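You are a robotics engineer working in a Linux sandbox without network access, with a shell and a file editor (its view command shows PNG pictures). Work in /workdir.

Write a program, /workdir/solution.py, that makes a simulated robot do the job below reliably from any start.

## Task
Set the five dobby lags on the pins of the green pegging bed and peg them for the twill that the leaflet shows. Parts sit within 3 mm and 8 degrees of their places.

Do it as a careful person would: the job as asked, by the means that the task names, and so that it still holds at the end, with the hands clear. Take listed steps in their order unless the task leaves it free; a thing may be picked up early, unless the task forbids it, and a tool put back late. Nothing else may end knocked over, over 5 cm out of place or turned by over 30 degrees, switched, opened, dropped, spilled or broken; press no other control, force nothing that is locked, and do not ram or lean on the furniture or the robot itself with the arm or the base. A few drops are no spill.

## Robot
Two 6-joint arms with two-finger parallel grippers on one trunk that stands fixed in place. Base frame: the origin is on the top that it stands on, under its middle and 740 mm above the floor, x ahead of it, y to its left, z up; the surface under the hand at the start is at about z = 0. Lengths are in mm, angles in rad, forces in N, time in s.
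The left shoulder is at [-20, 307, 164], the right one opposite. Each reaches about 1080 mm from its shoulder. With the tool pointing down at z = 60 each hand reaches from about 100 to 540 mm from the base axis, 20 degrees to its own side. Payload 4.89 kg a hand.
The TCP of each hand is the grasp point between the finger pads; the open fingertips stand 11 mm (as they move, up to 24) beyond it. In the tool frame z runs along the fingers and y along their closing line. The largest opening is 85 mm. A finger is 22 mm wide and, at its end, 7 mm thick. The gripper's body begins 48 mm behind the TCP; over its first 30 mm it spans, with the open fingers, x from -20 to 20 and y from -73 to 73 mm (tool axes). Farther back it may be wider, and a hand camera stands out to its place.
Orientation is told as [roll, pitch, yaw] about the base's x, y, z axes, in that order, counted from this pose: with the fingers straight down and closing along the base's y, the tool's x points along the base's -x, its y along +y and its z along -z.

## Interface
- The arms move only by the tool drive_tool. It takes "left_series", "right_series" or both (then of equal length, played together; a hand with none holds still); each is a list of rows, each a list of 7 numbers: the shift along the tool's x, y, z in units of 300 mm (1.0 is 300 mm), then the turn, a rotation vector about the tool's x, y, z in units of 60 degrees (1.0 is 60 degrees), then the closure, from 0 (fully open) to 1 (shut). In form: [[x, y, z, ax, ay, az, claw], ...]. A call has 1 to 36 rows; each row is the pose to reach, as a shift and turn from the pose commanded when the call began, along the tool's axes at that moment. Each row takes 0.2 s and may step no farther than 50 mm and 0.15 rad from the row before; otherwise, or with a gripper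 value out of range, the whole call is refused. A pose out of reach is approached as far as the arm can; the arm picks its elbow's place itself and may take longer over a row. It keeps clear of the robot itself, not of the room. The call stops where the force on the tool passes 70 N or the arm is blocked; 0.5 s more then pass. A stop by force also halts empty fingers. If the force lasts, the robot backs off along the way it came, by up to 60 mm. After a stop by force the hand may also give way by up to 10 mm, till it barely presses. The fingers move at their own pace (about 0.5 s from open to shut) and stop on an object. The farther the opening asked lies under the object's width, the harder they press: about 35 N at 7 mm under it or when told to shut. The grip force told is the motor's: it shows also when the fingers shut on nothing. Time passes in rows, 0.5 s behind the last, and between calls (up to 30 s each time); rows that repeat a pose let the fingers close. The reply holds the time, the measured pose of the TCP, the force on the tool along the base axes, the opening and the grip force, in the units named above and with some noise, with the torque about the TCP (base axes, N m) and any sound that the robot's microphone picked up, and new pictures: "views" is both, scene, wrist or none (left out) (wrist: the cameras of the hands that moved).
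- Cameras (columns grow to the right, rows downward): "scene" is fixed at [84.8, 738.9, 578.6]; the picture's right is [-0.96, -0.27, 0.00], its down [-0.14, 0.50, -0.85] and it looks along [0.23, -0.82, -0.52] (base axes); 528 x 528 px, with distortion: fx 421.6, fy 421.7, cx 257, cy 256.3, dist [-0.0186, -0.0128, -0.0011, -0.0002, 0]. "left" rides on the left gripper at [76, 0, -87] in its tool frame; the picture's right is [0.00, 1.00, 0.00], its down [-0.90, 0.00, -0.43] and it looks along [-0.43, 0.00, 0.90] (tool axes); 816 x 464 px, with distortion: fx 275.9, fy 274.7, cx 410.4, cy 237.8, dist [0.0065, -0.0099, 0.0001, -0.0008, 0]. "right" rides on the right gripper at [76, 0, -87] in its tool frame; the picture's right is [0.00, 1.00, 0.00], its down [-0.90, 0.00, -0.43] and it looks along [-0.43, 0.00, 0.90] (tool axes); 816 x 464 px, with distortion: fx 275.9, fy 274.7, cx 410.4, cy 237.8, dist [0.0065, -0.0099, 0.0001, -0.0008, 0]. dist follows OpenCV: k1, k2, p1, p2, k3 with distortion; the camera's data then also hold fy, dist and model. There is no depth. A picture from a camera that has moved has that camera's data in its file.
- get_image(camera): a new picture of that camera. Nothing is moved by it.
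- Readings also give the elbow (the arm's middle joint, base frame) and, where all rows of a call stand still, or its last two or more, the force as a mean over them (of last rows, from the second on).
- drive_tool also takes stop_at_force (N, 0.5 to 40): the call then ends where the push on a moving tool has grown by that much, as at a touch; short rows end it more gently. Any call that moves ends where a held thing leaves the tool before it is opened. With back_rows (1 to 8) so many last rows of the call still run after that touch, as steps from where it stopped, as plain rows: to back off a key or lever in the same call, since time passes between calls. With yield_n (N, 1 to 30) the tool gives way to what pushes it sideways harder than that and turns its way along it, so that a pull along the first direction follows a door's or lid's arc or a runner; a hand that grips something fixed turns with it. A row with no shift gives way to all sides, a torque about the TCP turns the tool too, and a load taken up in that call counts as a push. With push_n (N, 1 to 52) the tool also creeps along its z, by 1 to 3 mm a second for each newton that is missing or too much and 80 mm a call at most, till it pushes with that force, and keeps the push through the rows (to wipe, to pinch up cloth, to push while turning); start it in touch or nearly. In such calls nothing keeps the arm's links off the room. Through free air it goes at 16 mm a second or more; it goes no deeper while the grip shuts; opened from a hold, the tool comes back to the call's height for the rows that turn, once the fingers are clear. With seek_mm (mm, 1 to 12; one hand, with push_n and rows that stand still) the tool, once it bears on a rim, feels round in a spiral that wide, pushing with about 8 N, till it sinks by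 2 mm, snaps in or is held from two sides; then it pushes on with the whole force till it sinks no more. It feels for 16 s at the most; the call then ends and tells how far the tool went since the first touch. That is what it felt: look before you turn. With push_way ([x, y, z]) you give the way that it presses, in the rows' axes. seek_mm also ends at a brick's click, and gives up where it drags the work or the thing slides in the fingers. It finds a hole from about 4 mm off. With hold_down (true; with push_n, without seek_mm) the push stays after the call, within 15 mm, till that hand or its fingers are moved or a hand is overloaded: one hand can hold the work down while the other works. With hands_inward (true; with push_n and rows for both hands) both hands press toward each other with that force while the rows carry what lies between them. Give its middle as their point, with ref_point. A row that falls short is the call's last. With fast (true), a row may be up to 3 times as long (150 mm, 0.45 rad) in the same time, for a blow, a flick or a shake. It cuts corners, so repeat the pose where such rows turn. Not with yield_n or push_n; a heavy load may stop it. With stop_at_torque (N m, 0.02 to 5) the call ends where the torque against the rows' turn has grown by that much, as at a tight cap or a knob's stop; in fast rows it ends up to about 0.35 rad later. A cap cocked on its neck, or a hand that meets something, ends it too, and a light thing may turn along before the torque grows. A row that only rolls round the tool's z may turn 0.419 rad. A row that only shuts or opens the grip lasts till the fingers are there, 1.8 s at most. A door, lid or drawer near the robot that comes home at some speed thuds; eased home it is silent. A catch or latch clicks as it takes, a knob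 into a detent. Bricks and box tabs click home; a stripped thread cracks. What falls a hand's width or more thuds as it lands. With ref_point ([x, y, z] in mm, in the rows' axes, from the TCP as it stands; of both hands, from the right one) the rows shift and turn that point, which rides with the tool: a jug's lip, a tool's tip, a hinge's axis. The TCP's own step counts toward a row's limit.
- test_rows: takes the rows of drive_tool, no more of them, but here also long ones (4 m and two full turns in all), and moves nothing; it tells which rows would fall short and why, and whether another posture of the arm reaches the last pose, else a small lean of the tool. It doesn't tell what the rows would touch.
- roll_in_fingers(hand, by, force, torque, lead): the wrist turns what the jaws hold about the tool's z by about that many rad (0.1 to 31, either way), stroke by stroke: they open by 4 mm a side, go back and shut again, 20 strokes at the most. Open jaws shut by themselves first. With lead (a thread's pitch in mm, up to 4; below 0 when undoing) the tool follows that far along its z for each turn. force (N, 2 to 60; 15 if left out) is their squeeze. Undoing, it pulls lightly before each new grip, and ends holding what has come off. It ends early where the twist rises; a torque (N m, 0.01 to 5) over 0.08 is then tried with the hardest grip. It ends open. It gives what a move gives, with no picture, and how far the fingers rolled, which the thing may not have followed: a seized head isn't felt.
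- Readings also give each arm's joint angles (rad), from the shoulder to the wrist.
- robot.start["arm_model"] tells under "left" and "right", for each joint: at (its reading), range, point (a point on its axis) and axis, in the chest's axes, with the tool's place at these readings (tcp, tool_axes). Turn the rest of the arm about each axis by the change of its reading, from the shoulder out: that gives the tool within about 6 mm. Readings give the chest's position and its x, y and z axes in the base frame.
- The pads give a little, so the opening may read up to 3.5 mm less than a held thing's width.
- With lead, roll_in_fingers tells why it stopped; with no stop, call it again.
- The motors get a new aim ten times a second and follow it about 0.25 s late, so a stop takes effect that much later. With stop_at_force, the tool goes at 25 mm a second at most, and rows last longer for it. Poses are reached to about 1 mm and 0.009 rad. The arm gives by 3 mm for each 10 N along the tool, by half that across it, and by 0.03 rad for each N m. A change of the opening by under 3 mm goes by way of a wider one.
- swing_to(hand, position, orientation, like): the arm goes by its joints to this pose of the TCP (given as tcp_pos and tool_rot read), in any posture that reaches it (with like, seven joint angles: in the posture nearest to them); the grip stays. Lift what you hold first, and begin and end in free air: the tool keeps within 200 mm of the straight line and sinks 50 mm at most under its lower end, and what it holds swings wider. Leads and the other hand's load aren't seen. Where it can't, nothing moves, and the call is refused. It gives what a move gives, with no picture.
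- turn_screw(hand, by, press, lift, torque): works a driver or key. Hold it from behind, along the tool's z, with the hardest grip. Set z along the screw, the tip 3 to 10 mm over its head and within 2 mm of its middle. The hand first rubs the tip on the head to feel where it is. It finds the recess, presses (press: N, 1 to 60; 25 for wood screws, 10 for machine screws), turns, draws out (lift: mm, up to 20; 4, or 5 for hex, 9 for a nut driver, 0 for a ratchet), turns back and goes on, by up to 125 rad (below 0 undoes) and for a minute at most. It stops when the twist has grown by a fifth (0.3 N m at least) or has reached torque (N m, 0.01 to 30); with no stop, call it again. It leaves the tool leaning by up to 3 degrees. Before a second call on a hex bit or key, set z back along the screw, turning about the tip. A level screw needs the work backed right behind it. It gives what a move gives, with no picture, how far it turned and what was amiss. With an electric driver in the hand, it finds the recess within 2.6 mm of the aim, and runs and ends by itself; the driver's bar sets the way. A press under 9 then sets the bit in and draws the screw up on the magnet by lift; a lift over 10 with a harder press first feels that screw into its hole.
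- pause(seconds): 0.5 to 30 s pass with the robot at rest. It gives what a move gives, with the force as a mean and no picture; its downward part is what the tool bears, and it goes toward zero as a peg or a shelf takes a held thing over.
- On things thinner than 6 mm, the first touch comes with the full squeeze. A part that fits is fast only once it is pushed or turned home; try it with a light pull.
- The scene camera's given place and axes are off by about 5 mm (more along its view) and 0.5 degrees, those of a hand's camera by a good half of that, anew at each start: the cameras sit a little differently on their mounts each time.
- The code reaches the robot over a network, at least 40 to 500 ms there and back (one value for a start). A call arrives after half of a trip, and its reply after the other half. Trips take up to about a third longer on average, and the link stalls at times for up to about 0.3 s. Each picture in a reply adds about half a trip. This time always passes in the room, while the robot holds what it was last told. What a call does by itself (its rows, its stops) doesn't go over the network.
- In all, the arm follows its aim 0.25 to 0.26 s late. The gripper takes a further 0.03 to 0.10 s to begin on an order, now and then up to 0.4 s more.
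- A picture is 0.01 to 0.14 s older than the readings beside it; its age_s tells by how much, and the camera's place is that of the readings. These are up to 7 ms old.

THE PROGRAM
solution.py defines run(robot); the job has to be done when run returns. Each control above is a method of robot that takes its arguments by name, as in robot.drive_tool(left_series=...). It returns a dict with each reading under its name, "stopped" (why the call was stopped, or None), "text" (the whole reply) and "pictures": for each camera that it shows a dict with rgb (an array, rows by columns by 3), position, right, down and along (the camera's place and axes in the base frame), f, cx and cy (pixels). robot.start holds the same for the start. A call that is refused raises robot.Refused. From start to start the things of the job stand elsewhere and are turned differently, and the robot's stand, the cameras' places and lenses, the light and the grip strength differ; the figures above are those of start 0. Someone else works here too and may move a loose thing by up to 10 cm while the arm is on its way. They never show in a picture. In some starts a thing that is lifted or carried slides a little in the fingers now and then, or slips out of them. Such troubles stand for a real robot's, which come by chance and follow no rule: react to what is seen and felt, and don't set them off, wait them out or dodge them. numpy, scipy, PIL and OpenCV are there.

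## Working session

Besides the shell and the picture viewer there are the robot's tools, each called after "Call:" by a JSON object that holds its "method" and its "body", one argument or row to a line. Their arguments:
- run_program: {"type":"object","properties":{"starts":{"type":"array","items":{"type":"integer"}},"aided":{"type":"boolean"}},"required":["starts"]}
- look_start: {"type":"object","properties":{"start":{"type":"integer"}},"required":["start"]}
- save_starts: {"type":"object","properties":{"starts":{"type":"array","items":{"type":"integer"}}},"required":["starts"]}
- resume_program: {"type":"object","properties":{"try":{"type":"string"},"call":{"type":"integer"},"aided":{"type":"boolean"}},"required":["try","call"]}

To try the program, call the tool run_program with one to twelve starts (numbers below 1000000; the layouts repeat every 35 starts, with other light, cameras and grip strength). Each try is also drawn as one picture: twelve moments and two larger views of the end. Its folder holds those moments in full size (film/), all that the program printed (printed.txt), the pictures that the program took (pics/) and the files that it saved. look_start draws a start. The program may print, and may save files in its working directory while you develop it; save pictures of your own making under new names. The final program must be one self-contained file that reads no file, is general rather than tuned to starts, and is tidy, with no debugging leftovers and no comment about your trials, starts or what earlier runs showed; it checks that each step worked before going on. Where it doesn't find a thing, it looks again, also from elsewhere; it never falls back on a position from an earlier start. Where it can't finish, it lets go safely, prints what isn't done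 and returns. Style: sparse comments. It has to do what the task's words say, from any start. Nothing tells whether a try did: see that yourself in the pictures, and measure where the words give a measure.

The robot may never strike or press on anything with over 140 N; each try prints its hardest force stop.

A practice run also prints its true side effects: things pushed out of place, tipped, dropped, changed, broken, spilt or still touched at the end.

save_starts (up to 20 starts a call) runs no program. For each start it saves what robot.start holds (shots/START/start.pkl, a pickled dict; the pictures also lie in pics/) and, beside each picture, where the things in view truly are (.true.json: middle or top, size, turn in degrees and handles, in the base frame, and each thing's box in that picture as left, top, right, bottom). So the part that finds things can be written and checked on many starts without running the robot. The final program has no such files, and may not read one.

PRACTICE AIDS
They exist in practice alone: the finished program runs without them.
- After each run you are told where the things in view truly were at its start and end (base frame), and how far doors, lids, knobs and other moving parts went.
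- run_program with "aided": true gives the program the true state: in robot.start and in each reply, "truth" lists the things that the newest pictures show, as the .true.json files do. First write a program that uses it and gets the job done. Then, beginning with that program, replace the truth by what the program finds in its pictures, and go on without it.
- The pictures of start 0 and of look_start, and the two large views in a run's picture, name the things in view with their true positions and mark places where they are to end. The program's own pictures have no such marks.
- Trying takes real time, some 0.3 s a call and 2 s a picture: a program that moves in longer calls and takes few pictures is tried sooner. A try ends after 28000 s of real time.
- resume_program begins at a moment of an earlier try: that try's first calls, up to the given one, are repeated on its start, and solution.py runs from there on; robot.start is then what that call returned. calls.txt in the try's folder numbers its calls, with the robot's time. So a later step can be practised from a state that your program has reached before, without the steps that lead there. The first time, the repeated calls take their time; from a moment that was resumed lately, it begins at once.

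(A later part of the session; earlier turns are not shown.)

View /workdir/tmp/ev0.png

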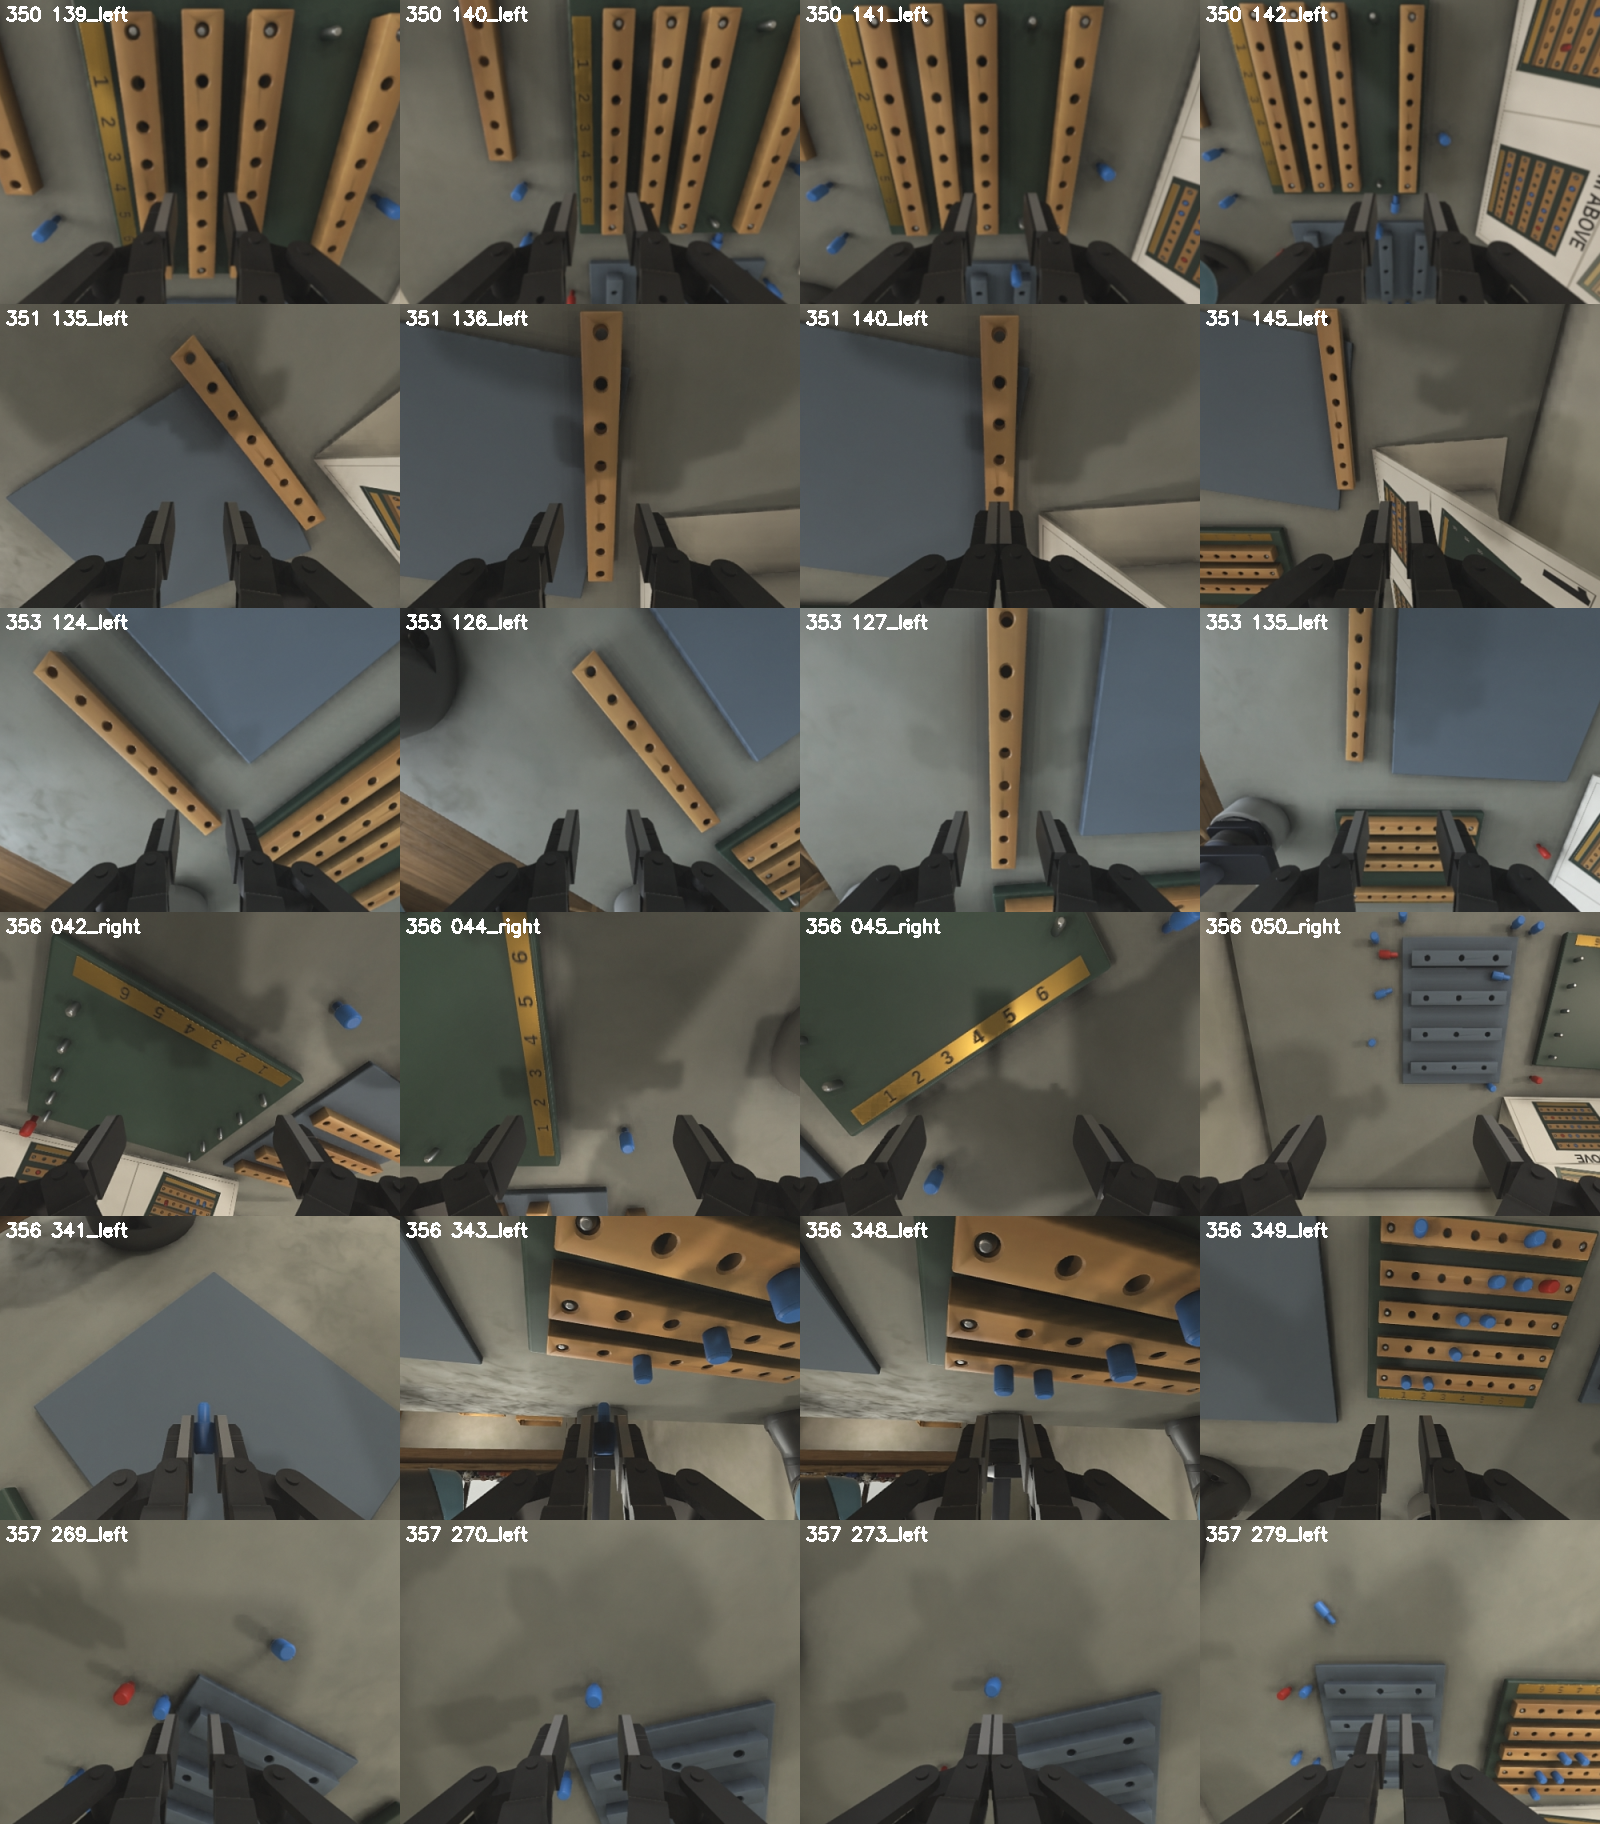

